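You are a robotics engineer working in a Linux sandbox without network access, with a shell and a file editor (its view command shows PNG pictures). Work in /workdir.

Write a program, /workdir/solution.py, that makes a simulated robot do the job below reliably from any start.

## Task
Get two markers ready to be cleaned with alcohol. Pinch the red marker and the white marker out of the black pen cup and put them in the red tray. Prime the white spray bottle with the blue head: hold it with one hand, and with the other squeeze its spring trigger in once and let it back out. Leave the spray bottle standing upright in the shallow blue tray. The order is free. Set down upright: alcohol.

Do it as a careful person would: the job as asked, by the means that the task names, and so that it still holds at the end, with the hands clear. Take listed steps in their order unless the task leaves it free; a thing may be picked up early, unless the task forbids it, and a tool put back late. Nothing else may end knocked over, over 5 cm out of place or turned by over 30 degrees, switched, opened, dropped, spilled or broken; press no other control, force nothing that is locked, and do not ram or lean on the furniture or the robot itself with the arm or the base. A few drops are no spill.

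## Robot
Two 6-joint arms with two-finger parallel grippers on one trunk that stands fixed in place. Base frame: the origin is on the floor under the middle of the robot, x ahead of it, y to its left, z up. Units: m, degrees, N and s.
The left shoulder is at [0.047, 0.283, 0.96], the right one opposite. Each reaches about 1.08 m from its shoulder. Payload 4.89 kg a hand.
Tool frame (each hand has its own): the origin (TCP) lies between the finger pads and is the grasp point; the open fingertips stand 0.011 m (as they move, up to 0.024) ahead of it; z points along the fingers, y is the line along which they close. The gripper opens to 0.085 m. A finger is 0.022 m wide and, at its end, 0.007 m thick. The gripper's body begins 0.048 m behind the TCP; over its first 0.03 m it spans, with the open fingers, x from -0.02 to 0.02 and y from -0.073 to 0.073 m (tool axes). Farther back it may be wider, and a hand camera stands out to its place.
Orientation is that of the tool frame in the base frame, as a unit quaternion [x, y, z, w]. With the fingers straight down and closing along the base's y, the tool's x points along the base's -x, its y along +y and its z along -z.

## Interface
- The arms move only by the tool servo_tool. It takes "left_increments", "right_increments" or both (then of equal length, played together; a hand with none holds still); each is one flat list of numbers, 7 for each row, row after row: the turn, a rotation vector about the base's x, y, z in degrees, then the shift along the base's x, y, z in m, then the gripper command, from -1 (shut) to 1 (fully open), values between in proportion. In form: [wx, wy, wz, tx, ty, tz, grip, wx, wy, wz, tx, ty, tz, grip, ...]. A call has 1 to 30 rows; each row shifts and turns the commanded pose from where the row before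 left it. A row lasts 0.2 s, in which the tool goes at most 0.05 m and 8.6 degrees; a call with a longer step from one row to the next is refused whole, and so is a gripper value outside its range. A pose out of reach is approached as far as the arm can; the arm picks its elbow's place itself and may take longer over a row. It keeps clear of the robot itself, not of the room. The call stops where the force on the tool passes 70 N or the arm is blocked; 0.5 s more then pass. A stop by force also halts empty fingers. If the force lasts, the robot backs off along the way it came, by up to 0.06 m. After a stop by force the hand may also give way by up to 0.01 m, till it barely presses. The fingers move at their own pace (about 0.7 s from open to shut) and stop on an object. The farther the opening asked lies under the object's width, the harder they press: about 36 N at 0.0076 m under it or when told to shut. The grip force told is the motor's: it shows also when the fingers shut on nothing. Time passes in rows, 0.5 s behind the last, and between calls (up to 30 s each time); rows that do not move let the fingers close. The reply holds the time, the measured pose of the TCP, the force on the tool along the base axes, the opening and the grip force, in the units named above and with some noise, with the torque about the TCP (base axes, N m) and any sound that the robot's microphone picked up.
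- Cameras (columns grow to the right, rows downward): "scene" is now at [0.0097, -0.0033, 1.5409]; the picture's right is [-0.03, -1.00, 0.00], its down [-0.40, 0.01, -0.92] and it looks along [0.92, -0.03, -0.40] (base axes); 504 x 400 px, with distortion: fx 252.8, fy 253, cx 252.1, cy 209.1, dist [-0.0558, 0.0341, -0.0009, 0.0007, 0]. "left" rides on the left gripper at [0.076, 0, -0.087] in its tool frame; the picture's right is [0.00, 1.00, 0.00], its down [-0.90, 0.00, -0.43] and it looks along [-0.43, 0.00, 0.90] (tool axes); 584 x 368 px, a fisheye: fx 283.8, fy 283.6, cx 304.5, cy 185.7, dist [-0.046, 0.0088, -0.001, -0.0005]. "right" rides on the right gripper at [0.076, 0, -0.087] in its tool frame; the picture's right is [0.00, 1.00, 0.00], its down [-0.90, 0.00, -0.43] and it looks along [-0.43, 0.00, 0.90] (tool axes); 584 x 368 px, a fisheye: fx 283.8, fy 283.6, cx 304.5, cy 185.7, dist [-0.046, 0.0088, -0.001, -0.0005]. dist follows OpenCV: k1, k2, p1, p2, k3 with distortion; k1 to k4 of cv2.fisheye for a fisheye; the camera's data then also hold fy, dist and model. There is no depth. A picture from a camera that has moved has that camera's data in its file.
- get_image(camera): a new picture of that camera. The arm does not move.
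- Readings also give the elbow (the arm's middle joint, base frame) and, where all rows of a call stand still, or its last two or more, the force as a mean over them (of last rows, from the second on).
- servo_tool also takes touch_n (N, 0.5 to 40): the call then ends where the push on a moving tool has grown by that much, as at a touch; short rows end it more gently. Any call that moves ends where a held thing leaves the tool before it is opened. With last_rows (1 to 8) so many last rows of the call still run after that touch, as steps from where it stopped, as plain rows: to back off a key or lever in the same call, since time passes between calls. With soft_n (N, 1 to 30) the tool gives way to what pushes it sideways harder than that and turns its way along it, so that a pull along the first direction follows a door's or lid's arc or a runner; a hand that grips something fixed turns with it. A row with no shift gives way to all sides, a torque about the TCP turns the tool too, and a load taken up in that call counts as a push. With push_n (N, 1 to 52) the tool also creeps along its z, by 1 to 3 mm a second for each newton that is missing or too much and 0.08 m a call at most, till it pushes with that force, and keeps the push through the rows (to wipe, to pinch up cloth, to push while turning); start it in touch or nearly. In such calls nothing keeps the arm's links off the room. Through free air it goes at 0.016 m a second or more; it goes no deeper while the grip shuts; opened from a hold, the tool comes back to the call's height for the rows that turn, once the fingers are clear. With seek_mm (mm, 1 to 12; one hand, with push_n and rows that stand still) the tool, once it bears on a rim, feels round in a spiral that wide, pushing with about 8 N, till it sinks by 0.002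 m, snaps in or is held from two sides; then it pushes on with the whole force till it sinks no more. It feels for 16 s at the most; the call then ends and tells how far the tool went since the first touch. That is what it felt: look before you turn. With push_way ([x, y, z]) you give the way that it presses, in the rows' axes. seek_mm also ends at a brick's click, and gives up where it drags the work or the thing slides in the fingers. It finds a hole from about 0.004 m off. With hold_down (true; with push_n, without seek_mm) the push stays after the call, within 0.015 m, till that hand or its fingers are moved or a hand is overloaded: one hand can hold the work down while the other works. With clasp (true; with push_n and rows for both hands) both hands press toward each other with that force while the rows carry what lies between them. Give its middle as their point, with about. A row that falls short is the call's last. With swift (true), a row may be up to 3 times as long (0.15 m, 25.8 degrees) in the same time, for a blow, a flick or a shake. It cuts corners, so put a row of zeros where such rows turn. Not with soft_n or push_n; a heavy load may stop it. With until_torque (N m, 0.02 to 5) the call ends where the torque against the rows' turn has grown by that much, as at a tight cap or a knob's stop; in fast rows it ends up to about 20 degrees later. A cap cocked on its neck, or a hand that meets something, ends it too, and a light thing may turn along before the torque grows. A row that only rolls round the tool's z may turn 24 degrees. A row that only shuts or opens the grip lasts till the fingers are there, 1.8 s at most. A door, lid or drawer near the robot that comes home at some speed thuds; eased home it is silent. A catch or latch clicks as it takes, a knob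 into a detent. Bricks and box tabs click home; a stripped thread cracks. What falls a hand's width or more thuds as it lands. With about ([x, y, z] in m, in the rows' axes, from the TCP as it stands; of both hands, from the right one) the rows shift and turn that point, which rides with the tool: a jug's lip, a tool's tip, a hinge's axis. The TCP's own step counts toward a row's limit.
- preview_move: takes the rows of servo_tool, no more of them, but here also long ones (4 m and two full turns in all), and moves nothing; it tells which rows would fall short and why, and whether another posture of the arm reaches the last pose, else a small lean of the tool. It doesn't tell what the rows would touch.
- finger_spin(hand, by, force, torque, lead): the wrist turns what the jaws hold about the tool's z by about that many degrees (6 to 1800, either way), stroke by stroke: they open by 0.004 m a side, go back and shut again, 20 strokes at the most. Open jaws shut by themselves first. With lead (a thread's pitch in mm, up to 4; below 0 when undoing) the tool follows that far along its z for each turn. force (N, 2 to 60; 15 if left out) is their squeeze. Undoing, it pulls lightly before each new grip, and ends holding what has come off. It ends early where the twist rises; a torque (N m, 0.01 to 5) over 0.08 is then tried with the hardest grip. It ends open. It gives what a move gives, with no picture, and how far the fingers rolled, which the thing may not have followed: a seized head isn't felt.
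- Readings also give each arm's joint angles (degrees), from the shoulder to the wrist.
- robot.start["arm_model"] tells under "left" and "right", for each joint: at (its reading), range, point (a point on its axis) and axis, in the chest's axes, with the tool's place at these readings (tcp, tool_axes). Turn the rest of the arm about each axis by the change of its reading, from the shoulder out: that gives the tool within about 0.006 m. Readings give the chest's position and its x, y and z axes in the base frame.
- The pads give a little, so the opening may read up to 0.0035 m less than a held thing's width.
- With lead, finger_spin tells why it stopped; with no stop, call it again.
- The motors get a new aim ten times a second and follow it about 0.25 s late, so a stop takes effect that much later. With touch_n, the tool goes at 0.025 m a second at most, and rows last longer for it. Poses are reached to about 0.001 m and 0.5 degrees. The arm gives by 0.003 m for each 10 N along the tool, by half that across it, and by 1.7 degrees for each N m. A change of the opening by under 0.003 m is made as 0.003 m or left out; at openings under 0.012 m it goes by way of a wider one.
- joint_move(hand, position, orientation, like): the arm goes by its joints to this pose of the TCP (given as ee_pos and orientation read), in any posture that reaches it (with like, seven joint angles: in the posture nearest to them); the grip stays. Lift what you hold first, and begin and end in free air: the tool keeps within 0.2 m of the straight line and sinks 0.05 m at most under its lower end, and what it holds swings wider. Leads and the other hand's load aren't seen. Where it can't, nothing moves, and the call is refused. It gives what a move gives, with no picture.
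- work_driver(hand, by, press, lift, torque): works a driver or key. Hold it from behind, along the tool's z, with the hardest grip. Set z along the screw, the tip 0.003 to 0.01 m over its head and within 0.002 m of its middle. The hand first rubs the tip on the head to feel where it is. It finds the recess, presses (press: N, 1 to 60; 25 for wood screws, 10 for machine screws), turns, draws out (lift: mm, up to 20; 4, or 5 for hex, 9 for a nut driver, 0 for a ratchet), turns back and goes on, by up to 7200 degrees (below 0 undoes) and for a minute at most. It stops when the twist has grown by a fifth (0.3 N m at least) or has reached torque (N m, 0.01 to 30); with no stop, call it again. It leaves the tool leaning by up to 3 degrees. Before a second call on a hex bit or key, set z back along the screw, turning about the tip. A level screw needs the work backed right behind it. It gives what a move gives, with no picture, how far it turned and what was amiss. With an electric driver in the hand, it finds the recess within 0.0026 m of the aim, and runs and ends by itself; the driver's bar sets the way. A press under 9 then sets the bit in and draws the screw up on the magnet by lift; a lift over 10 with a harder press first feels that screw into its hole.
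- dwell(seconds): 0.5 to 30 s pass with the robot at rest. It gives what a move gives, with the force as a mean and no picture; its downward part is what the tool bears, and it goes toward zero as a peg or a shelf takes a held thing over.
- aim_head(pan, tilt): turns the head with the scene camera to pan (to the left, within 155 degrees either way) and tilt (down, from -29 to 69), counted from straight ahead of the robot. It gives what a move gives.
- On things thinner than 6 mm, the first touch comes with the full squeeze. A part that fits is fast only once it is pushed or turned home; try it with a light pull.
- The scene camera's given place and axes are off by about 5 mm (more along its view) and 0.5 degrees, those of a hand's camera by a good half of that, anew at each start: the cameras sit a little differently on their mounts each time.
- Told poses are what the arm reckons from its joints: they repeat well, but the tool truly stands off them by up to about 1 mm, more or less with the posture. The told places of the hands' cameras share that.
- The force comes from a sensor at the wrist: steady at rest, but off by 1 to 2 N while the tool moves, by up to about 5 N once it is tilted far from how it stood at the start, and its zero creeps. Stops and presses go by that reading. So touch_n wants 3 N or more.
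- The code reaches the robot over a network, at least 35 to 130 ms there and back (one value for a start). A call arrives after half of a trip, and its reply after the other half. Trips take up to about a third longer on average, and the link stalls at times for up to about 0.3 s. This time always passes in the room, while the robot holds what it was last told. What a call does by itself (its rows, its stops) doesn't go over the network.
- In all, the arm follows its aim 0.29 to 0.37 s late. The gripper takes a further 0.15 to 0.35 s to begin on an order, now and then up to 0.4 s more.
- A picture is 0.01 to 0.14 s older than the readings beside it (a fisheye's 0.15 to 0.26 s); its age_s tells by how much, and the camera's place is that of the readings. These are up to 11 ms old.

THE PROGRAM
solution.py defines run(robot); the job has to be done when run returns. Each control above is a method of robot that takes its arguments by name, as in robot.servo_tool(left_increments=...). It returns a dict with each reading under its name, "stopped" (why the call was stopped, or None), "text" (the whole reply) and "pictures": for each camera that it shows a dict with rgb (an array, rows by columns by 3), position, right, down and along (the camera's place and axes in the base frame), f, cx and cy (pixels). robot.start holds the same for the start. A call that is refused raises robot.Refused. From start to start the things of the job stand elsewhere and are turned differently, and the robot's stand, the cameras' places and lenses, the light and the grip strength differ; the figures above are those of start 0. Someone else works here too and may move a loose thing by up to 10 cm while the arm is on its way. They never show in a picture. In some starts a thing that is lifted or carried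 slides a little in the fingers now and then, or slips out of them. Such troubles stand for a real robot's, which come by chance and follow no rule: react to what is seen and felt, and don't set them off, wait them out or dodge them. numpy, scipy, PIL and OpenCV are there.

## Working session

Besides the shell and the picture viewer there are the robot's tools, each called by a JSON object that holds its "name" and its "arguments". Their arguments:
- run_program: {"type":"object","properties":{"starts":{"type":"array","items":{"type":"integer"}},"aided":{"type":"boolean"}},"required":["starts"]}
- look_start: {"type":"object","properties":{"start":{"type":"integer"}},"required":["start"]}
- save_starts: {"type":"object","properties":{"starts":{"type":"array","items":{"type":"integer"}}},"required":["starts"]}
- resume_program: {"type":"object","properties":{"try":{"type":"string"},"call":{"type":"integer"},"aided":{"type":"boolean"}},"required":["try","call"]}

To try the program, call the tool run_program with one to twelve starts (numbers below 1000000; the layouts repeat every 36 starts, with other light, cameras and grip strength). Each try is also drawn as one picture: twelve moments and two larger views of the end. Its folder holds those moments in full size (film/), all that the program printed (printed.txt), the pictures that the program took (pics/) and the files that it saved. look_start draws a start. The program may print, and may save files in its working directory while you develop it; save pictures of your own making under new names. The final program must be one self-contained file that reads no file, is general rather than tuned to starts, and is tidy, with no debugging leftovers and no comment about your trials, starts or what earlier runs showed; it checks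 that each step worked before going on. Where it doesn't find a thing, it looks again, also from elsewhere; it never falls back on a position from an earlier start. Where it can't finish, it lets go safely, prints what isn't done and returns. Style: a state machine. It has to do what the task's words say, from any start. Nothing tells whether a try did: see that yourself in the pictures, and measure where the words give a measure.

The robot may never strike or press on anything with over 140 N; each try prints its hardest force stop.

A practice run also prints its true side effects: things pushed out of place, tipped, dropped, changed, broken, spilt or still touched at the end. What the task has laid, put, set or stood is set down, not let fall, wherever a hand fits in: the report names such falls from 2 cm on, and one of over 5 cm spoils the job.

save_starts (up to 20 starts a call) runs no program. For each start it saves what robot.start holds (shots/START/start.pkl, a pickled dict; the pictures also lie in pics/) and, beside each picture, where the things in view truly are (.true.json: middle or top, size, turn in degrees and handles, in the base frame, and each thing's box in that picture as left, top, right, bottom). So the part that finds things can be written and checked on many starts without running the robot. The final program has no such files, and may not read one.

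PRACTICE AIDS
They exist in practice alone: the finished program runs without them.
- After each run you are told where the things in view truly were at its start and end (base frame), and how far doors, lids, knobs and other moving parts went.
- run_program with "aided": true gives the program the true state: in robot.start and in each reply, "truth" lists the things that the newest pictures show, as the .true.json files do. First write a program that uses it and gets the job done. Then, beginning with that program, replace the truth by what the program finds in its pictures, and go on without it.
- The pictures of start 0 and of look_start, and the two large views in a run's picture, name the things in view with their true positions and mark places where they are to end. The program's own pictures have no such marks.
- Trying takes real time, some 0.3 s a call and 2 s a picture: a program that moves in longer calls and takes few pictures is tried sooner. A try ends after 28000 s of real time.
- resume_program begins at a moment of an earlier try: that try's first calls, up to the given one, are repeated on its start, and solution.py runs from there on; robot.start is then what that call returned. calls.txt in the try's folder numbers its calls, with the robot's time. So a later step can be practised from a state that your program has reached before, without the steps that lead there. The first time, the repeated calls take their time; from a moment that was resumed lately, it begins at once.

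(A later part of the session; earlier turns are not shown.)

```bash
cd /workdir; ls -la . src v | head -100; cat src/a_head.py
```

```text
.:
total 60
drwxr-xr-x  8 agent agent 4096 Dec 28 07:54 .
drwxr-xr-x 22 root  root  4096 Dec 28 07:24 ..
-rw-r--r--  1 agent agent 2967 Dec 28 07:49 explib.py
-rw-r--r--  1 agent agent 1466 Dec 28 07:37 kin.py
-rw-r--r--  1 agent agent  705 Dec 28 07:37 mont.py
drwxr-xr-x  2 agent agent 4096 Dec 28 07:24 pics
drwxr-xr-x  8 agent agent 4096 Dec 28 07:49 runs
drwxr-xr-x 38 agent agent 4096 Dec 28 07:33 shots
-rw-r--r--  1 agent agent 4888 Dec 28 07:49 solution.py
drwxr-xr-x  2 agent agent 4096 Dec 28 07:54 src
drwxr-xr-x  3 agent agent 4096 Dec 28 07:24 start0
-rw-r--r--  1 agent agent  606 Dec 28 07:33 summ.py
drwxr-xr-x  2 agent agent 4096 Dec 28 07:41 v
-rw-r--r--  1 agent agent 1671 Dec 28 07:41 vis.py

src:
total 52
drwxr-xr-x 2 agent agent  4096 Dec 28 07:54 .
drwxr-xr-x 8 agent agent  4096 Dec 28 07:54 ..
-rw-r--r-- 1 agent agent  8908 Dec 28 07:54 a_head.py
-rw-r--r-- 1 agent agent  7408 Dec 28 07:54 b_arm.py
-rw-r--r-- 1 agent agent  6179 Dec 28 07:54 c_world.py
-rw-r--r-- 1 agent agent 13181 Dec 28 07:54 d_plan.py

v:
total 16240
drwxr-xr-x 2 agent agent    4096 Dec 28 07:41 .
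drwxr-xr-x 8 agent agent    4096 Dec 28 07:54 ..
-rw-r--r-- 1 agent agent 2791075 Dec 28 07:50 a.png
-rw-r--r-- 1 agent agent 3345297 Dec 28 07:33 all0.png
-rw-r--r-- 1 agent agent 3330408 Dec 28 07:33 all1.png
-rw-r--r-- 1 agent agent 3362760 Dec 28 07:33 all2.png
-rw-r--r-- 1 agent agent 3782318 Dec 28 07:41 b.png
"""Lays the red and the white marker in the red tray, primes the spray bottle and stands it in the blue tray.

The head camera finds the things roughly; the hand cameras measure them by fitting their outlines. Every move is
planned on a model of the arms and of what stands on the desk. The job itself is the state machine in Job.
Units are m, degrees and N; a pose is a 4 x 4 matrix in the base frame.
"""
import itertools
from collections import Counter, namedtuple
from functools import cached_property

import cv2
import numpy as np
from scipy import ndimage, optimize
from scipy.spatial.distance import cdist
from scipy.spatial.transform import Rotation

DESK = 1.05
UP = np.array([0.0, 0.0, 1.0])


class Setback(Exception):
    """A step did not work out; the job takes stock and goes on."""


# ---------------------------------------------------------------- geometry

def unit(vector):
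    return vector / np.maximum(np.linalg.norm(vector, axis=-1, keepdims=True), 1e-12)


def dot(a, b):
    return np.sum(a * b, axis=-1)


def triple(x, y, z):
    return np.stack(np.broadcast_arrays(x, y, z), axis=-1).astype(float)


def way(heading, pitch=0.0):
    """The direction with this heading that points down by pitch."""
    heading, pitch = np.radians(heading), np.radians(pitch)
    return triple(np.cos(heading) * np.cos(pitch), np.sin(heading) * np.cos(pitch), -np.sin(pitch))


def heading_of(vector):
    return np.degrees(np.arctan2(vector[..., 1], vector[..., 0]))


def frame(origin, x, z):
    origin, x, z = np.broadcast_arrays(origin, x, z)
    pose = np.zeros(origin.shape[:-1] + (4, 4))
    pose[..., :3, :] = np.stack([x, np.cross(z, x), z, origin], axis=-1)
    pose[..., 3, 3] = 1.0
    return pose


def standing(origin, yaw=0.0):
    return frame(origin, way(yaw), UP)


def aimed(origin, heading, pitch, camera_up):
    """A tool pose whose fingers close along a level line."""
    return frame(origin, way(heading, pitch - 90.0) * (1 if camera_up else -1), way(heading, pitch))


def twist(shift=(0, 0, 0), turn=(0, 0, 0)):
    pose = np.eye(4)
    pose[:3, :3] = Rotation.from_rotvec(turn, degrees=True).as_matrix()
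    pose[:3, 3] = shift
    return pose


def shifted(pose, shift):
    return frame(pose[..., :3, 3] + shift, pose[..., :3, 0], pose[..., :3, 2])


def backed(pose, distance):
    return shifted(pose, -distance * pose[..., :3, 2])


def placed(pose, points):
    return points @ np.swapaxes(pose[..., :3, :3], -1, -2) + pose[..., None, :3, 3]


def turn_between(a, b):
    return Rotation.from_matrix(b[..., :3, :3] @ np.swapaxes(a[..., :3, :3], -1, -2)).as_rotvec(degrees=True)


def apart(a, b):
    """The distance and the angle between two poses."""
    return np.linalg.norm(b[..., :3, 3] - a[..., :3, 3], axis=-1), np.linalg.norm(turn_between(a, b), axis=-1)


def line(a, b, spacing=0.012):
    """Poses on the straight way from a to b."""
    distance, angle = apart(a, b)
    share = np.linspace(0, 1, int(max(distance / spacing, angle / 4)) + 2)[:, None]
    axes = Rotation.from_rotvec(share * turn_between(a, b), degrees=True).as_matrix() @ a[:3, :3]
    return frame(a[:3, 3] + share * (b[:3, 3] - a[:3, 3]), axes[:, :, 0], axes[:, :, 2])


def combinations(*values):
    return [grid.ravel() for grid in np.meshgrid(*values, indexing="ij")]


def balls(xs, ys, zs, radius):
    return np.column_stack(combinations(xs, ys, zs, [radius]))


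def rim_distance(points, half, corner):
    """Signed distance, seen from above, from a rounded rectangle about the origin."""
    over = np.abs(points[..., :2]) - np.asarray(half) + corner
    return np.linalg.norm(np.maximum(over, 0), axis=-1) + np.minimum(over.max(axis=-1), 0) - corner


def ring(half, corner, z, x=0.0):
    """Points round a level rounded rectangle."""
    out = way(np.arange(9, 360, 18.0))
    return corner * out + np.sign(out) * [half[0] - corner, half[1] - corner, 0] + [x, 0, z]


# ---------------------------------------------------------------- the things

Prism = namedtuple("Prism", "half corner low high x wall", defaults=(0.0, None))


class Shape:
    """Prisms to keep clear of, convex parts that show in one colour, and balls that stand for it in the hand."""

    def __init__(self, prisms, parts=(), load=None):
        self.prisms, self.parts, self.load = prisms, parts, load
        self.corners = np.vstack([ring(p.half, 0.0, z, p.x) for p in prisms for z in (p.low, p.high)])


def tube(half, corner, low, high, taper=0.0):
    return np.vstack([ring(np.subtract(half, taper), corner - taper, low), ring(half, corner, high)])


def slab(outline, half_width):
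    return np.array([(x, y, z) for x, z in outline for y in (-half_width, half_width)])


MARKER_RADIUS, MARKER_HALF = 0.007, 0.075
CUP_RADIUS, CUP_HEIGHT = 0.045, 0.095
BODY_HALF, BODY_CORNER = (0.033, 0.025), 0.007
FIGURE_RADIUS = 0.017
RED_HALF, RED_FLOOR = (0.100, 0.065), 0.004
BLUE_HALF, BLUE_FLOOR = (0.120, 0.070), 0.004
TRAY_CORNER, TRAY_WALL = 0.018, 0.004

# A marker's origin is its middle and its z runs along it. The other things have theirs in the middle of the foot.
MARKER = Shape([Prism((MARKER_RADIUS,) * 2, MARKER_RADIUS, -MARKER_HALF, MARKER_HALF)],
               [tube((MARKER_RADIUS,) * 2, MARKER_RADIUS, -MARKER_HALF, MARKER_HALF)],
               balls([0], [0], np.linspace(-0.069, 0.069, 14), MARKER_RADIUS))
CUP = Shape([Prism((CUP_RADIUS,) * 2, CUP_RADIUS, 0, CUP_HEIGHT, wall=0.004)],
            [tube((CUP_RADIUS,) * 2, CUP_RADIUS, 0, CUP_HEIGHT)])
RED_TRAY = Shape([Prism(RED_HALF, TRAY_CORNER, 0, 0.035, wall=TRAY_WALL)], [tube(RED_HALF, TRAY_CORNER, 0, 0.035)])
BLUE_TRAY = Shape([Prism(BLUE_HALF, TRAY_CORNER, 0, 0.025, wall=TRAY_WALL)], [tube(BLUE_HALF, TRAY_CORNER, 0, 0.025)])
FIGURE = Shape([Prism((FIGURE_RADIUS,) * 2, FIGURE_RADIUS, 0, 0.052)],
               [tube((0.017,) * 2, 0.017, 0, 0.005), tube((0.0135,) * 2, 0.0135, 0.035, 0.048)])
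TRUNK = Shape([Prism((0.14, 0.14), 0.08, 0, 1.65)])
# The bottle's x runs toward the nozzle. Of its parts, the blue head is what the cameras go by.
BOTTLE = Shape([Prism(BODY_HALF, BODY_CORNER, 0, 0.103), Prism((0.017,) * 2, 0.017, 0.1, 0.18),
                Prism((0.050, 0.012), 0.002, 0.179, 0.212, 0.009), Prism((0.011, 0.012), 0.002, 0.168, 0.18, -0.029),
                Prism((0.006, 0.007), 0.002, 0.142, 0.186, 0.041)],
               [slab([(-0.033, 0.200), (-0.024, 0.209), (0.042, 0.212), (0.045, 0.209), (0.045, 0.190),
                      (0.012, 0.181), (-0.017, 0.179), (-0.038, 0.179)], 0.012),
                slab([(-0.040, 0.170), (-0.037, 0.168), (-0.017, 0.179), (-0.033, 0.200)], 0.012)],
               np.vstack([balls([-0.022, 0, 0.022], [-0.014, 0.014], [0.012, 0.04, 0.065, 0.09], 0.013),
                          balls([0], [0], [0.125, 0.155], 0.018), balls([0.041], [0], [0.15, 0.17], 0.008),
                          balls([-0.025, 0, 0.025, 0.045], [0], [0.195], 0.019)]))


class Thing:
    def __init__(self, name, shape, colour, pose=None):
        self.name, self.shape, self.colour, self.pose = name, shape, colour, pose

    @property
    def place(self):
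        return self.pose[:3, 3]

    def local(self, points):
        return (points - self.place) @ self.pose[:3, :3]

    def bounds(self):
        corners = placed(self.pose, self.shape.corners)
        return corners.min(axis=0), corners.max(axis=0)

    def distance(self, points):
        points = self.local(points)
        nearest = np.inf
        for prism in self.shape.prisms:
            side = rim_distance(points - [prism.x, 0, 0], prism.half, prism.corner)
            if prism.wall:
                side = np.abs(side + prism.wall / 2) - prism.wall / 2
            end = np.maximum(prism.low - points[..., 2], points[..., 2] - prism.high)
            outside = np.hypot(np.maximum(side, 0), np.maximum(end, 0))
            nearest = np.minimum(nearest, outside + np.minimum(np.maximum(side, end), 0))
        return nearest


class Desk:
    """A map of the desk top: how far a place lies beyond its edge, and how much bare wood lies round a place."""
    CELL = 0.01
    CORNER = np.array([-0.5, -1.6])
    POINTS = triple(*np.meshgrid(CORNER[0] + CELL * np.arange(210), CORNER[1] + CELL * np.arange(320),
                                 indexing="ij"), DESK)

    def __init__(self, top, bare):
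        self.beyond = self.CELL * (ndimage.distance_transform_edt(~top) - ndimage.distance_transform_edt(top))
        self.room = self.CELL * ndimage.distance_transform_edt(bare)

    def read(self, layer, points):
        cell = np.rint((points[..., :2] - self.CORNER) / self.CELL).astype(int)
        return layer[np.clip(cell[..., 0], 0, layer.shape[0] - 1), np.clip(cell[..., 1], 0, layer.shape[1] - 1)]

    def distance(self, points):
        beyond, above = self.read(self.beyond, points), points[..., 2] - DESK
        return np.where(beyond > 0, np.hypot(beyond, np.maximum(above, 0)), above)
```

```bash
cd /workdir; cat src/b_arm.py src/c_world.py
```

```text
# ---------------------------------------------------------------- the arms

OPEN = 0.085
MOUNT = np.array([0.06, 0.42, 0.96])
UPPER_ARM, FOREARM, SIDE_STEP, WRIST, HAND = 0.425, 0.392, 0.134, 0.100, 0.242
JOINT_RANGE = np.array([[-120, 120], [-60, 100], [10, 155], [-62, 268], [-155, 155], [-171, 171]], float)
WRIST_LOCK = 12.0
CAMERA_AT = np.array([0.076, 0.0, -0.087])

# An arm has two postures. With the wrist flipped, the hand lies level close over the desk, its camera on top.
REST = {False: np.array([-15.0, -10, 45, 35, 90, 0]), True: np.array([-15.0, -10, 60, -40, -90, 0])}
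GATE = {False: np.array([-35.0, -10, 60, 0, 25, 0]), True: np.array([-35.0, -10, 60, 0, -25, 0])}


def fingertip(width):
    """How far the fingertips stand ahead of the TCP at this opening."""
    return np.sqrt(0.0571 ** 2 - (width / 2 - 0.005) ** 2) - 0.032


def hand_balls(width):
    """Balls that fill the hand, in the tool frame: fingers, palm, camera and barrel."""
    tip, sides = fingertip(width), np.array([-1, 1])
    knuckle = np.array([0.050 + 0.13 * width, -0.068 - 0.2 * width])
    links = np.linspace([width / 2 + 0.013, tip - 0.045], knuckle, 4)
    return np.vstack([balls([-0.007, 0, 0.007], sides * (width / 2 + 0.004), tip - np.linspace(0.004, 0.034, 5), 0.004),
                      *[balls([-0.009, 0.009], sides * y, [z], 0.011) for y, z in links],
                      balls([0], [-0.03, 0, 0.03], [-0.068, -0.092], 0.020),
                      [[0.082, 0, -0.102, 0.023], [0.052, 0, -0.117, 0.014]],
                      balls([0], [0], np.linspace(-0.262, -0.128, 6), 0.044)])


def strain(joints):
    """A cost that grows toward a stretched elbow, a locked wrist and the ends of the joints' ranges."""
    room = np.minimum(joints - JOINT_RANGE[:, 0], JOINT_RANGE[:, 1] - joints)
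    room = np.concatenate([room, np.abs(joints[..., 4:5]) - WRIST_LOCK], axis=-1)
    return np.nan_to_num(np.sum(np.maximum(1 - room / 20, 0) ** 2, axis=-1), nan=np.inf)


class Cloud:
    """An obstacle made of balls."""

    def __init__(self, centres, radii):
        self.centres, self.radii = centres, radii

    def bounds(self):
        return (self.centres - self.radii[:, None]).min(axis=0), (self.centres + self.radii[:, None]).max(axis=0)

    def distance(self, points):
        return (cdist(points, self.centres) - self.radii).min(axis=1)


class Arm:
    """The model and the last readings of one arm. The right arm is the mirror image of the left."""

    def __init__(self, name):
        self.name = name
        self.mirror = np.array([1.0, 1.0 if name == "left" else -1.0, 1.0])
        self.mount = MOUNT * self.mirror
        self.joints = self.pose = self.width = self.squeeze = self.force = None
        self.asked_width = OPEN
        self.held = self.hold = self.held_width = None
        self.camera_offset = None

    def update(self, reply):
        reading = {key[len(self.name) + 1:]: value for key, value in reply.items() if key.startswith(self.name)}
        axes = Rotation.from_quat(reading["orientation"]).as_matrix()
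        self.pose = frame(np.array(reading["ee_pos"]), axes[:, 0], axes[:, 2])
        self.joints = np.delete(reading["joint angles"], 2)
        self.width, self.squeeze = reading["grip_width"], reading["grip_force"]
        self.force = np.array(reading.get("mean force", reading["wrist_force"]))
        if self.held:
            self.held.pose = self.pose @ self.hold

    @property
    def flipped(self):
        return bool(self.joints[4] < 0)

    @property
    def load(self):
        return load_balls(self.held.shape, self.hold) if self.held else None

    def chain(self, joints):
        """The tool pose, and the links as (from, to, radius, number of balls), for rows of joint angles."""
        swing, lean, bend, tip, side, roll = np.moveaxis(np.asarray(joints, float), -1, 0)
        across = way(90 - swing)
        upper, fore, link, down = (way(-swing, angle) for angle in
                                   (lean - 90, lean + bend - 90, lean + bend - tip, lean + bend - tip + 90))
        side, roll = np.radians(side)[..., None], np.radians(roll)[..., None]
        z = np.sin(side) * down - np.cos(side) * across
        x = np.sin(roll) * np.cross(z, link) - np.cos(roll) * link
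        elbow = MOUNT + UPPER_ARM * upper
        end = elbow + FOREARM * fore
        wrist = end - SIDE_STEP * across
        links = [(MOUNT + 0.12 * upper - 0.138 * across, elbow - 0.138 * across, 0.056, 7),
                 (elbow - 0.155 * across, elbow - 0.01 * across, 0.062, 4),
                 (elbow - 0.007 * across, end - 0.007 * across, 0.046, 10),
                 (end + 0.012 * across, wrist, 0.047, 5),
                 (wrist - 0.02 * link, wrist + WRIST * link, 0.047, 4)]
        tool = frame((wrist + WRIST * link + HAND * z) * self.mirror, x * self.mirror, z * self.mirror)
        return tool, [(a * self.mirror, b * self.mirror, radius, count) for a, b, radius, count in links]

    def forward(self, joints):
        return self.chain(joints)[0]

    def inverse(self, pose, flipped):
        """The joint angles for tool poses in this posture; NaN where there are none."""
        x, z, origin = (pose[..., :3, column] * self.mirror for column in (0, 2, 3))
        centre = origin - HAND * z - MOUNT
        sign = -1 if flipped else 1
        with np.errstate(invalid="ignore"):
            heading = heading_of(centre) + np.degrees(np.arcsin(SIDE_STEP / np.hypot(centre[..., 0], centre[..., 1])))
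            ahead, across = way(heading), way(heading + 90)
            side = sign * np.arccos(np.clip(-dot(z, across), -1, 1))
            slope = np.degrees(np.arctan2(sign * dot(z, ahead), sign * z[..., 2])) - 180
            link = way(heading, slope)
            wrist = centre - WRIST * link
            out, up = dot(wrist, ahead), wrist[..., 2]
            bend = np.arccos((out ** 2 + up ** 2 - UPPER_ARM ** 2 - FOREARM ** 2) / (2 * UPPER_ARM * FOREARM))
            lean = np.arctan2(out, up) - np.arctan2(FOREARM * np.sin(bend), UPPER_ARM + FOREARM * np.cos(bend))
            tip = (np.degrees(lean + bend) - slope + 77) % 360 - 77
            roll = np.arctan2(dot(x, np.cross(z, link)), -dot(x, link))
            joints = np.stack([-heading, np.degrees(lean), np.degrees(bend), tip, np.degrees(side), np.degrees(roll)], -1)
            good = np.all((joints > JOINT_RANGE[:, 0]) & (joints < JOINT_RANGE[:, 1]), axis=-1)
            good &= np.abs(joints[..., 4]) > WRIST_LOCK
        return np.where(good[..., None], joints, np.nan)

    def body(self, joints, width, load=None):
        """Centres and radii of the balls that fill the links, the hand and its load, and how many are the links'."""
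        tool, links = self.chain(joints)
        hand = hand_balls(width) if load is None else np.vstack([hand_balls(width), load])
        centres = [np.linspace(a, b, count, axis=-2) for a, b, _, count in links]
        radii = np.concatenate([np.full(count, radius) for _, _, radius, count in links])
        return np.concatenate(centres + [placed(tool, hand[:, :3])], axis=-2), np.append(radii, hand[:, 3]), len(radii)

    def cloud(self, joints=None, width=None):
        return Cloud(*self.body(self.joints if joints is None else joints, self.width if width is None else width)[:2])


def load_balls(shape, hold):
    return np.column_stack([placed(hold, shape.load[:, :3]), shape.load[:, 3]])


# ---------------------------------------------------------------- clearance and routes

FAR = 0.06
CLUTTER = 0.02
SWERVES = [(up, back, side) for up in (0, 0.03, 0.07, 0.12, 0.19) for back in (0, 0.08, 0.18) for side in (0, -0.12, 0.12)]


class World:
    """What is known of the arms, the desk and the things on it."""

    def __init__(self):
        self.arms = [Arm("left"), Arm("right")]
        self.desk = Desk(Desk.POINTS[..., 0] > 0.45, np.zeros(Desk.POINTS.shape[:2], bool))
        self.trunk = Thing("trunk", TRUNK, None, standing(np.array([-0.03, 0, 0])))
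        self.bottle = Thing("spray bottle", BOTTLE, "blue")
        self.cup = Thing("pen cup", CUP, "black")
        self.red_tray = Thing("red tray", RED_TRAY, "red")
        self.blue_tray = Thing("blue tray", BLUE_TRAY, "teal")
        self.markers = [Thing("white marker", MARKER, "white"), Thing("red marker", MARKER, "red")]
        self.figures = None

    def other(self, arm):
        return self.arms[arm is self.arms[0]]

    def things(self, without=()):
        """The things whose places are known. What has not been measured yet counts as a block where it may be."""
        things = [self.bottle, self.cup, self.red_tray, self.blue_tray, *self.markers, *(self.figures or [])]
        if self.figures is None and self.blue_tray not in without:
            things.append(Thing("figures", Shape([Prism(BLUE_HALF, TRAY_CORNER, 0, 0.06)]), None, self.blue_tray.pose))
        if any(marker.pose is None for marker in self.markers) and self.cup not in without:
            things.append(Thing("markers", Shape([Prism((0.07, 0.07), 0.07, 0.09, 0.16)]), None, self.cup.pose))
        return [thing for thing in things if thing.pose is not None and thing not in without]

    def clearance(self, arm, joints, width=None, load=None, without=(), partner=None, obstacles=None):
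        """The least gap, up to FAR, round the arm for each row of joint angles; -inf for a row out of reach."""
        joints = np.atleast_2d(joints)
        gaps = np.full(len(joints), -np.inf)
        valid = ~np.isnan(joints[:, 0])
        if not valid.any():
            return gaps
        centres, radii, links = arm.body(joints[valid], arm.width if width is None else width, load)
        gap = np.full(centres.shape[:2], FAR)
        if obstacles is None:
            obstacles = self.things([*without, arm.held]) + [self.trunk, partner or self.other(arm).cloud()]
            gap = np.minimum(gap, self.desk.distance(centres) - radii - CLUTTER * (radii > 0.03))
            outer = centres[:, links::3, None] - centres[:, None, :links - 4]
            own = np.linalg.norm(outer, axis=-1) - radii[links::3, None] - radii[:links - 4]
            gap[:, 0] = np.minimum(gap[:, 0], own.min(axis=(1, 2)) + 0.01)
        for obstacle in obstacles:
            low, high = obstacle.bounds()
            reach = (radii + FAR)[:, None]
            near = np.all((centres > low - reach) & (centres < high + reach), axis=-1)
            if near.any():
                gap[near] = np.minimum(gap[near], obstacle.distance(centres[near]) - radii[near.nonzero()[1]])
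        gaps[valid] = gap.min(axis=1)
        return gaps

    def sweep(self, arm, flipped, poses, **how):
        """The least gap on straight moves through these tool poses; -inf if the arm cannot follow them."""
        joints = arm.inverse(np.concatenate([line(a, b) for a, b in zip(poses, poses[1:])]), flipped)
        if not np.all(np.abs(np.diff(joints, axis=0)) < 25):
            return -np.inf
        return self.clearance(arm, joints, **how).min()

    def route(self, arm, start, goal, level=False, margin=0.03, **how):
        """Legs (rows of joint angles) that lead from start to goal in one posture, or None.

        The legs run straight in the joints; level legs run straight in the room, so that a load stays upright.
        """
        flipped = bool(start[4] < 0)
        ends = [arm.forward(start), arm.forward(goal)]
        end_gaps = self.clearance(arm, [start, goal], **how)
        stops = [[start], [goal]]
        for pose, found in zip(ends, stops):
            out = unit((pose[:3, 3] - arm.mount) * [1, 1, 0])
            shifts = np.array([up * UP - back * out + side * np.cross(UP, out) for up, back, side in SWERVES[1:]])
            joints = arm.inverse(shifted(pose, shifts), flipped)
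            found.extend(joints[self.clearance(arm, joints, **how) > margin])
        chains = [[start, a, b, goal] for a, b in itertools.product(*stops)]
        if not level:
            chains += [[start, a, REST[flipped], b, goal] for a, b in itertools.product(stops[0][:12], stops[1][:12])]
        legs = {}

        def leg(a, b):
            key = (a.tobytes(), b.tobytes())
            if key not in legs:
                if level:
                    joints = np.vstack([a, arm.inverse(line(arm.forward(a), arm.forward(b), 0.02), flipped)[1:]])
                else:
                    joints = np.linspace(a, b, int(np.abs((b - a) * [2, 2, 2, 1, 1, 0.5]).max() / 3) + 2)
                legs[key] = None
                if np.all(np.abs(np.diff(joints, axis=0)) < 25):
                    poses = arm.forward(joints)
                    needed = margin
                    for pose, gap in zip(ends, end_gaps):
                        distance, angle = apart(pose[None], poses)
                        needed = np.minimum(needed, gap - 0.003 + 0.05 * np.maximum(distance + angle / 500 - 0.03, 0))
                    if all(np.all(self.clearance(arm, joints[part], **how) >= needed[part])
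                           for part in (slice(2, None, 5), slice(None))):
                        legs[key] = joints
            return legs[key]

        def length(chain):
            return sum(np.linalg.norm((b - a) * [2, 2, 2, 1, 1, 0.5]) + 5 for a, b in zip(chain, chain[1:]) if a is not b)

        for chain in sorted(chains, key=length):
            pairs = [(a, b) for a, b in zip(chain, chain[1:]) if a is not b]
            if len(legs) > 500:
                break
            if all(leg(a, b) is not None for a, b in pairs[:1] + pairs[:0:-1]):
                return [leg(a, b) for a, b in pairs]
        return None
```

```bash
cd /workdir; cat src/d_plan.py; cat explib.py; cat vis.py mont.py summ.py
```

```text
# ---------------------------------------------------------------- plans for the markers

PINCH_OPEN, PINCH_RELEASE, PINCH_RUN = 0.040, 0.030, 0.07
LAY_HOVER = 0.055

Pinch = namedtuple("Pinch", "cost arm flipped pose lift")
Lay = namedtuple("Lay", "cost pose")


def shortfall(gap, wanted):
    """0 for a gap as wide as wanted, 1 for none."""
    return np.clip(1 - gap / wanted, 0, None)


def plan_lay(world, arm, flipped, marker, hold):
    """The best tool pose in which the marker, held like this, lies flat on the floor of the red tray."""
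    tray = world.red_tray
    end, skew, across, bank = combinations([0, 180], [0, -12, 12, -24, 24, -36, 36], [0, -0.028, -0.016, 0.016, 0.028],
                                           [0, -15, 15, -30, 30])
    axis = way(end + skew)
    middle = triple(0, across, 0)
    inside = -np.maximum(*(rim_distance(middle + sign * MARKER_HALF * axis, RED_HALF, TRAY_CORNER) for sign in (-1, 1)))
    inside -= TRAY_WALL + MARKER_RADIUS
    facing = hold[:3, :3].T @ [0, 0, -1.0]
    upward = np.cos(np.radians(bank))[:, None] * UP + np.sin(np.radians(bank))[:, None] * np.cross(axis, UP)
    poses = tray.pose @ frame(middle, upward, axis) @ standing(np.zeros(3), -heading_of(facing)) @ np.linalg.inv(hold)
    load, pads = load_balls(MARKER, hold), hand_balls(2 * MARKER_RADIUS)[:30]
    marker_low = placed(poses, load[:, :3])[..., 2].min(axis=1) - MARKER_RADIUS
    drop = marker_low - np.minimum(marker_low, placed(poses, pads[:, :3])[..., 2].min(axis=1) - 0.005)
    poses = shifted(poses, (DESK + RED_FLOOR + drop - marker_low)[:, None] * UP)
    joints = arm.inverse(poses, flipped)
    cost = strain(joints) + strain(arm.inverse(shifted(poses, LAY_HOVER * UP), flipped))
    cost += 2 * shortfall(inside, 0.012) + 40 * drop + np.abs(bank) / 40 + np.abs(skew) / 100 + 0.5 * (across == 0)
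    keep = np.isfinite(cost) & (inside > 0.002) & (drop < 0.017)
    raised = arm.inverse(shifted(poses[keep], 0.006 * UP), flipped)
    gap = world.clearance(arm, raised, PINCH_RELEASE, load, without=[marker])
    cost = np.where(gap > 0.002, cost[keep] + 3 * shortfall(gap, 0.008), np.inf)
    if not np.isfinite(cost).any():
        return None
    return Lay(cost.min(), poses[keep][cost.argmin()])


def plan_pinch(world, marker):
    """The best way to pinch a marker where it stands or lies so that the same hand can lay it in the red tray."""
    heading, pitch, along, depth, side = combinations(np.arange(0, 360, 7.5), [30, 45, 60, 75, 89],
                                                      [0.040, 0.054, 0, -0.040], [0.010, 0.004, -0.002], [1, -1])
    z, axis = way(heading, pitch), marker.pose[:3, 2]
    y = np.cross(z, axis)
    origin = marker.place + along[:, None] * axis - (fingertip(2 * MARKER_RADIUS) - depth)[:, None] * z
    poses = frame(origin, np.cross(unit(y) * side[:, None], z), z)
    cost = (0.010 - depth) * 150 + np.abs(along) * 10 + np.abs(unit(y)[:, 2])
    keep = (np.linalg.norm(y, axis=1) > 0.6) & (world.cup.distance(origin + 0.015 * z) > 0.008)
    in_cup = np.linalg.norm(world.cup.local(marker.place)[:2]) < CUP_RADIUS
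    if in_cup:
        keep &= origin[:, 2] > DESK + CUP_HEIGHT + 0.02
    foot = marker.place[2] - MARKER_HALF * abs(axis[2])
    lift = (DESK + CUP_HEIGHT + 0.02 - foot if in_cup else 0.05) * UP
    poses, cost, options = poses[keep], cost[keep], []
    for arm, flipped in itertools.product(world.arms, (False, True)):
        joints = arm.inverse(poses, flipped)
        total = cost + strain(joints) + strain(arm.inverse(shifted(poses, lift), flipped)) + 0.3 * flipped
        total += np.linalg.norm(world.red_tray.place - arm.mount)
        joints[~np.isfinite(total)] = np.nan
        gap = world.clearance(arm, joints, 2 * MARKER_RADIUS, without=[marker])
        joints[gap < 0.001] = np.nan
        gap = np.minimum(gap, world.clearance(arm, joints, PINCH_OPEN, without=[marker]))
        total += 3 * shortfall(gap, 0.007)
        options += [Pinch(total[i], arm, flipped, poses[i], lift) for i in np.flatnonzero(gap > 0.001)]
    best, lays = None, {}
    for option in sorted(options, key=lambda option: option.cost):
        if best and option.cost > best.cost - 0.3 or len(lays) > 120:
            break
        _, arm, flipped, pose, _ = option
        hold = np.linalg.inv(pose) @ marker.pose
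        key = (arm.name, flipped, *np.rint(hold[:3, 2] * 12), *np.rint(hold[:3, 3] * 200))
        if key not in lays:
            lays[key] = plan_lay(world, arm, flipped, marker, hold)
        if not lays[key] or best and option.cost + lays[key].cost > best.cost:
            continue
        if (world.sweep(arm, flipped, [backed(pose, PINCH_RUN), pose], width=PINCH_OPEN, without=[marker]) > 0.001
                and world.sweep(arm, flipped, [pose, shifted(pose, lift)], width=0.014, without=[marker]) > 0.001):
            best = option._replace(cost=option.cost + lays[key].cost)
    return best


# ---------------------------------------------------------------- plans for the bottle

GRIP_HEIGHT, GRIP_RUN, GRIP_LIFT = 0.077, 0.09, 0.02
TRAY_HOVER = 0.075
TRIGGER_HEIGHT, TRIGGER_RUN = 0.147, 0.10
TRIGGER_MIDDLE = 0.0100
REGRIP_COST = 3.0


class Grip:
    """A way to hold the bottle by its body. Face 0 is from behind, 180 from the nozzle's side."""

    def __init__(self, arm, face, flipped, pitch, short, skew=0):
        self.arm, self.face, self.flipped, self.skew = arm, face, flipped, skew
        origin = GRIP_HEIGHT * UP - short * way(face + skew)
        self.pose = aimed(origin, face + skew, pitch, camera_up=flipped)
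        self.hold = np.linalg.inv(aimed(GRIP_HEIGHT * UP - short * way(face), face, pitch, camera_up=flipped))
        self.width = 2 * BODY_HALF[face % 180 == 0]
        self.cost = 0.3 * (face % 180 != 0) + 0.1 * (face == 180) + 0.6 * (not flipped) + 50 * (short - 0.008)
        self.cost += abs(skew) / 8 + pitch / 100
        self.frees_trigger = flipped and face % 180 == 0 and pitch <= 10 and not skew

    def run_up(self, pose, upright=True):
        """The tool pose from which the open hand slides onto the bottle, given the one in which it grips."""
        return shifted(pose, -GRIP_RUN * unit(pose[..., :3, 2] * [1, 1, 0.4 if upright else 1]))


def all_grips(world):
    styles = [(True, 0), (True, 10), (True, 18), (False, 28), (False, 38)]
    grips = [Grip(arm, face, flipped, pitch, short, skew)
             for arm in world.arms for face in (0, 180, 90, -90) for flipped, pitch in styles
             for short, skew in [(0.008, 0), (0.018, 0), (0.014, -14), (0.014, 14)]]
    body = Thing("", BOTTLE, None, np.eye(4))

    def fits(grip):
        hand = hand_balls(OPEN)[30:]
        return np.min(body.distance(placed(grip.pose, hand[:, :3])) - hand[:, 3]) > 0.006

    return [grip for grip in grips if fits(grip)]


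def grip_cost(world, grip, feet, lift=GRIP_LIFT, margin=0.004, rough=False):
    """What it costs to take or leave the bottle with this grip at each of these poses; inf where it cannot be done."""
    arm, poses = grip.arm, feet @ grip.pose
    stages = [poses, grip.run_up(poses), shifted(poses, lift * UP)]
    joints = [arm.inverse(stage, grip.flipped) for stage in stages]
    cost = sum(strain(rows) for rows in joints) / 2
    if rough:
        return cost
    joints.append(arm.inverse(shifted(poses, (stages[1] - poses)[..., :3, 3] / 2), grip.flipped))
    gap = np.full(len(poses), FAR)
    for rows in joints:
        rows[~np.isfinite(cost) | (gap < margin)] = np.nan
        gap = np.minimum(gap, world.clearance(arm, rows, OPEN, without=[world.bottle]))
    return np.where(gap > margin, cost + 2 * shortfall(gap, 0.015), np.inf)


def tray_spots(world):
    """For each yaw, the pose in the blue tray that leaves the bottle the widest gap to figures and walls."""
    tray = world.blue_tray
    xs, ys = combinations(np.arange(-0.09, 0.091, 0.001), np.arange(-0.044, 0.045, 0.002))
    middles, poses, gaps = triple(xs, ys, BLUE_FLOOR), [], []
    figures = [tray.local(figure.place) for figure in world.figures]
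    for yaw in np.arange(0, 180, 7.5):
        turn = standing(np.zeros(3), yaw)
        outline = placed(turn, ring(BODY_HALF, BODY_CORNER, 0))[::2]
        gap = -rim_distance(middles[:, None] + outline, BLUE_HALF, TRAY_CORNER).max(axis=1) - TRAY_WALL - 0.001
        walls = gap
        for figure in figures:
            gap = np.minimum(gap, rim_distance((figure - middles) @ turn[:3, :3], BODY_HALF, BODY_CORNER) - FIGURE_RADIUS)
        best = np.argmax(gap + 0.02 * walls)
        poses += [tray.pose @ standing(middles[best], yaw + half) for half in (0, 180)]
        gaps += [gap[best]] * 2
    return np.array(poses), np.array(gaps)


def plan_stand(world, grip, spots):
    """The cost and the bottle's pose for the best place in the blue tray that this grip reaches."""
    poses, gaps = spots
    usable = gaps > 0.002
    if grip.skew or not usable.any():
        return np.inf, None
    cost = grip_cost(world, grip, poses[usable], TRAY_HOVER, 0.002) + 14 * shortfall(gaps[usable], 0.008)
    return cost.min(), poses[usable][cost.argmin()]


def free_feet(world, step):
    """Poses for the bottle on bare desk, well away from its edge and from other things."""
    points = Desk.POINTS[::step, ::step].reshape(-1, 3)
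    room = np.minimum(world.desk.read(world.desk.room, points), -world.desk.read(world.desk.beyond, points) - 0.02)
    for thing in world.things([world.bottle]):
        middle = placed(thing.pose, thing.shape.corners).mean(axis=0)
        gap = thing.distance(points + (middle[2] - DESK) * UP)
        if thing.shape.prisms[0].wall:
            gap = rim_distance(thing.local(points), *thing.shape.prisms[0][:2])
        room = np.minimum(room, gap)
    keep = (room > 0.055) & (np.linalg.norm(points[:, :2], axis=1) < 1.1)
    index, yaw = combinations(np.flatnonzero(keep), np.arange(0, 360, 15.0))
    return standing(points[index], yaw), shortfall(room[index], 0.12)


def trigger_pose(side, pitch):
    """Where, in the bottle's frame, the fingers span the trigger and the back of the collar."""
    return aimed(triple(TRIGGER_MIDDLE, 0, TRIGGER_HEIGHT) - 0.004 * way(side, pitch), side, pitch, camera_up=True)


def carry_route(world, grip, start, foot):
    """A level route on which the grip brings the bottle from the joint angles start to the pose foot."""
    goal = grip.arm.inverse(foot @ np.linalg.inv(grip.hold), grip.flipped)
    if np.isnan(goal[0]):
        return None
    return world.route(grip.arm, start, goal, level=True, margin=0.02, width=grip.width,
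                       load=load_balls(BOTTLE, grip.hold), without=[world.bottle])


def plan_priming(world, grip):
    """Yields, best first, a pose for the bottle low over the desk, and the other hand's pose in the bottle's frame."""
    holder, presser = grip.arm, world.other(grip.arm)
    feet, crowding = free_feet(world, 3)
    options = []
    for lift, side, pitch in itertools.product((0.025, 0.06, 0.11), (90, -90), (0, 10)):
        raised, reach = shifted(feet, lift * UP), trigger_pose(side, pitch)
        joints = [holder.inverse(raised @ grip.pose, True), presser.inverse(raised @ reach, True),
                  presser.inverse(raised @ backed(reach, TRIGGER_RUN), True)]
        cost = sum(strain(rows) for rows in joints) + crowding + 20 * lift + pitch / 30
        cost += 2 * apart(world.bottle.pose[None], feet)[0]
        options += [(cost[i], raised[i], reach, [rows[i] for rows in joints]) for i in np.flatnonzero(np.isfinite(cost))]
    options.sort(key=lambda option: option[0])
    load = load_balls(BOTTLE, grip.hold)
    for _, foot, reach, (held, pressing, waiting) in options[:2500]:
        partner = holder.cloud(held, grip.width)
        if (world.clearance(holder, held, grip.width, load, [world.bottle])[0] > 0.018
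                and world.clearance(presser, [pressing, waiting], OPEN, None, [world.bottle], partner).min() > 0.015):
            yield foot, reach


def plan_regrip(world, grip, next_costs):
    """Yields, best first, poses on the desk where the bottle can be left with this grip and taken with a better one."""
    feet, crowding = free_feet(world, 4)
    distance, angle = apart(world.bottle.pose[None], feet)
    cost = 2 * crowding + 2 * distance + angle / 200 + grip_cost(world, grip, feet, rough=True)
    feet, cost = feet[np.isfinite(cost)], cost[np.isfinite(cost)]
    takers = sorted((taker for taker in next_costs if np.isfinite(next_costs[taker])), key=next_costs.get)[:16]
    if not takers or not len(feet):
        return
    totals = np.array([cost + next_costs[taker] + 2 * grip_cost(world, taker, feet, 0.05, rough=True) for taker in takers])
    leaving = {}
    for flat in np.argsort(totals, axis=None)[:2000]:
        taker, spot = np.unravel_index(flat, totals.shape)
        if not np.isfinite(totals[taker, spot]):
            return
        foot = feet[spot:spot + 1]
        if spot not in leaving:
            leaving[spot] = np.isfinite(grip_cost(world, grip, foot, margin=0.012)[0])
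        if leaving[spot] and np.isfinite(grip_cost(world, takers[taker], foot, 0.05, margin=0.018)[0]):
            leaving[spot] = False
            yield foot[0]


import numpy as np, pickle, time
from scipy.spatial.transform import Rotation as Rot
def toolR(az, pitch, roll=0):
    """fingers along azimuth az, pitch below level; roll 0: camera on top."""
    a,p=np.radians([az,pitch])
    z=np.array([np.cos(a)*np.cos(p),np.sin(a)*np.cos(p),-np.sin(p)])
    x=np.array([np.cos(a)*np.sin(p),np.sin(a)*np.sin(p),np.cos(p)])
    R=np.column_stack([x,np.cross(z,x),z])
    return R@Rot.from_euler('z',roll,degrees=True).as_matrix()
class X:
    def __init__(s,robot):
        s.r=robot; s.last=robot.start; s.g={'left':1,'right':1}; s.n=0; s.log=[]
    def pose(s,h):
        return np.array(s.last[h+'_ee_pos']),Rot.from_quat(s.last[h+'_orientation']).as_matrix()
    def go(s,h,p,R=None,g=None,step=0.04,**kw):
        p0,R0=s.pose(h)
        if R is None: R=R0
        if g is not None: s.g[h]=g
        d=np.array(p)-p0; w=Rot.from_matrix(R@R0.T).as_rotvec(degrees=True)
        n=int(max(1,np.ceil(np.linalg.norm(d)/step),np.ceil(np.linalg.norm(w)/8)))
        rows=[[*(w/n),*(d/n),s.g[h]]]*n+[[0]*6+[s.g[h]]]*2
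        while rows:
            s.last=s.r.servo_tool(**{h+'_increments':[float(v) for r in rows[:30] for v in r]},**kw); rows=rows[30:]
            if s.last['stopped']: break
        p1,R1=s.pose(h)
        print(h,'t',s.last['t'],'err',np.round(p1-p,4),round(np.degrees(Rot.from_matrix(R1@R.T).magnitude()),2),s.last['stopped'],s.last[h+'_joint angles'],list(s.last.get('pictures',{})),'F',s.last[h+'_wrist_force'],'w',s.last[h+'_grip_width'],s.last[h+'_grip_force'])
        return s.last
    def snap(s,c,tag=''):
        r=s.r.get_image(camera=c)
        pickle.dump(dict(r,tag=tag,cam=c),open(f'snap_{s.n:02d}.pkl','wb')); s.n+=1
        return r
    def jm(s,h,p,R,flip):
        q=ik(h,np.array(p),R,flip); print('want',q)
        like=[float(v) for v in np.insert(q,2,0)]
        try:
            s.last=s.r.joint_move(hand=h,position=[float(v) for v in p],orientation=Rot.from_matrix(R).as_quat().tolist(),like=like)
        except s.r.Refused as e:
            print('REFUSED',e); return False
        print('jm',h,s.last['t'],s.last['stopped'],s.last[h+'_joint angles'],s.last[h+'_ee_pos'])
        return True
    def jline(s,goals):
        paths={}
        for h,q in goals.items():
            q0=np.delete(s.last[h+'_joint angles'],2); paths[h]=(q0,np.array(q,float))
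        n=int(max(np.abs(b-a).max() for a,b in paths.values())/4.5)+1
        rows={}
        for h,(a,b) in paths.items():
            p0,R0=s.pose(h); rows[h]=[]
            for t in np.linspace(0,1,n+1)[1:]:
                p,R=fk(h,a+t*(b-a)); rows[h].append([*Rot.from_matrix(R@R0.T).as_rotvec(degrees=True),*(p-p0),s.g[h]]); p0,R0=p,R
        for i in range(0,n,30):
            s.last=s.r.servo_tool(**{h+'_increments':[float(v) for r in rows[h][i:i+30] for v in r] for h in rows})
        print('jline',s.last['t'],s.last['stopped'],{h:(np.delete(s.last[h+'_joint angles'],2)-goals[h]).round(1).tolist() for h in goals})
import numpy as np, json, cv2
from PIL import Image
def load(path):
    d=json.load(open(path[:-4]+'.json')); d={k:(np.array(v) if isinstance(v,list) else v) for k,v in d.items()}
    d['rgb']=np.array(Image.open(path).convert('RGB')); return d
def project(c,P):
    P=np.asarray(P,float); d=P-c['position']
    x,y,z=d@c['right'],d@c['down'],d@c['along']; k=c['dist']
    if c['model']=='fisheye':
        r=np.hypot(x,y)+1e-12; t=np.arctan2(r,z); t2=t*t
        s=t*(1+t2*(k[0]+t2*(k[1]+t2*(k[2]+t2*k[3]))))/r
        u,v=x*s,y*s
    else:
        a,b=x/z,y/z; r2=a*a+b*b; s=1+r2*(k[0]+r2*(k[1]+r2*k[4]))
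        u=a*s+2*k[2]*a*b+k[3]*(r2+2*a*a); v=b*s+k[2]*(r2+2*b*b)+2*k[3]*a*b
    return np.stack([c['cx']+c['f']*u,c['cy']+c['fy']*v],-1)
def rect(c,o,ex,ey,xr,yr,res,grid=0.01):
    xs=np.arange(xr[0],xr[1],res); ys=np.arange(yr[1],yr[0],-res)
    X,Y=np.meshgrid(xs,ys); uv=project(c,np.array(o)+X[...,None]*ex+Y[...,None]*ey).astype(np.float32)
    im=cv2.remap(c['rgb'],uv[...,0],uv[...,1],cv2.INTER_CUBIC)
    if grid:
        ov=im.copy()
        for g in np.arange(np.ceil(xr[0]/grid)*grid,xr[1],grid):
            i=int(round((g-xr[0])/res)); cv2.line(ov,(i,0),(i,len(ys)),(255,0,0) if abs(g)<1e-6 else (0,200,0),1); cv2.putText(im,f'{g*100:.0f}',(i+2,12),0,0.4,(255,0,255));cv2.putText(ov,f'{g*100:.0f}',(i+2,12),0,0.4,(255,0,255))
        for g in np.arange(np.ceil(yr[0]/grid)*grid,yr[1],grid):
            i=int(round((yr[1]-g)/res)); cv2.line(ov,(0,i),(len(xs),i),(0,200,0),1); cv2.putText(im,f'{g*100:.0f}',(2,i-2),0,0.4,(255,0,255)); cv2.putText(ov,f'{g*100:.0f}',(2,i-2),0,0.4,(255,0,255))
        im=cv2.addWeighted(im,0.65,ov,0.35,0)
    return im
import sys
from PIL import Image, ImageDraw
def mont(files,out,cols=2,scale=1.0):
    ims=[Image.open(f).convert('RGB') if isinstance(f,str) else Image.fromarray(f) for f in files]
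    w=max(i.width for i in ims); h=max(i.height for i in ims)
    W=Image.new('RGB',(w*cols,h*((len(ims)+cols-1)//cols)))
    for k,i in enumerate(ims):
        W.paste(i,(w*(k%cols),h*(k//cols)))
        if isinstance(files[k],str): ImageDraw.Draw(W).text((w*(k%cols)+3,h*(k//cols)+3),files[k].split('/')[-1],fill=(255,255,0))
    if scale!=1: W=W.resize((int(W.width*scale),int(W.height*scale)),Image.LANCZOS)
    W.save(out)
if __name__=='__main__':
    mont(sys.argv[4:],sys.argv[1],int(sys.argv[2]),float(sys.argv[3]))
import json,pickle,numpy as np
for s in range(36):
    d=pickle.load(open(f'shots/{s}/start.pkl','rb'))
    T={}
    for c in ['scene','left','right']:
        for t in json.load(open(f'shots/{s}/pics/000_{c}.true.json'))['things']:
            T[(t['name'],tuple(t.get('centre',t.get('top'))))]=t
    print('==',s,'L',d['left_ee_pos'],'R',d['right_ee_pos'],'ch',d['chest position'][2],'cam',d['pictures']['scene']['position'],d['head pan, tilt'])
    for k in sorted(T):
        t=T[k]
        print('   ',t['name'][:23].ljust(23),k[1],t.get('size',t.get('handles',[0])[0]),t.get('yaw'),t.get('tilt',''))
```

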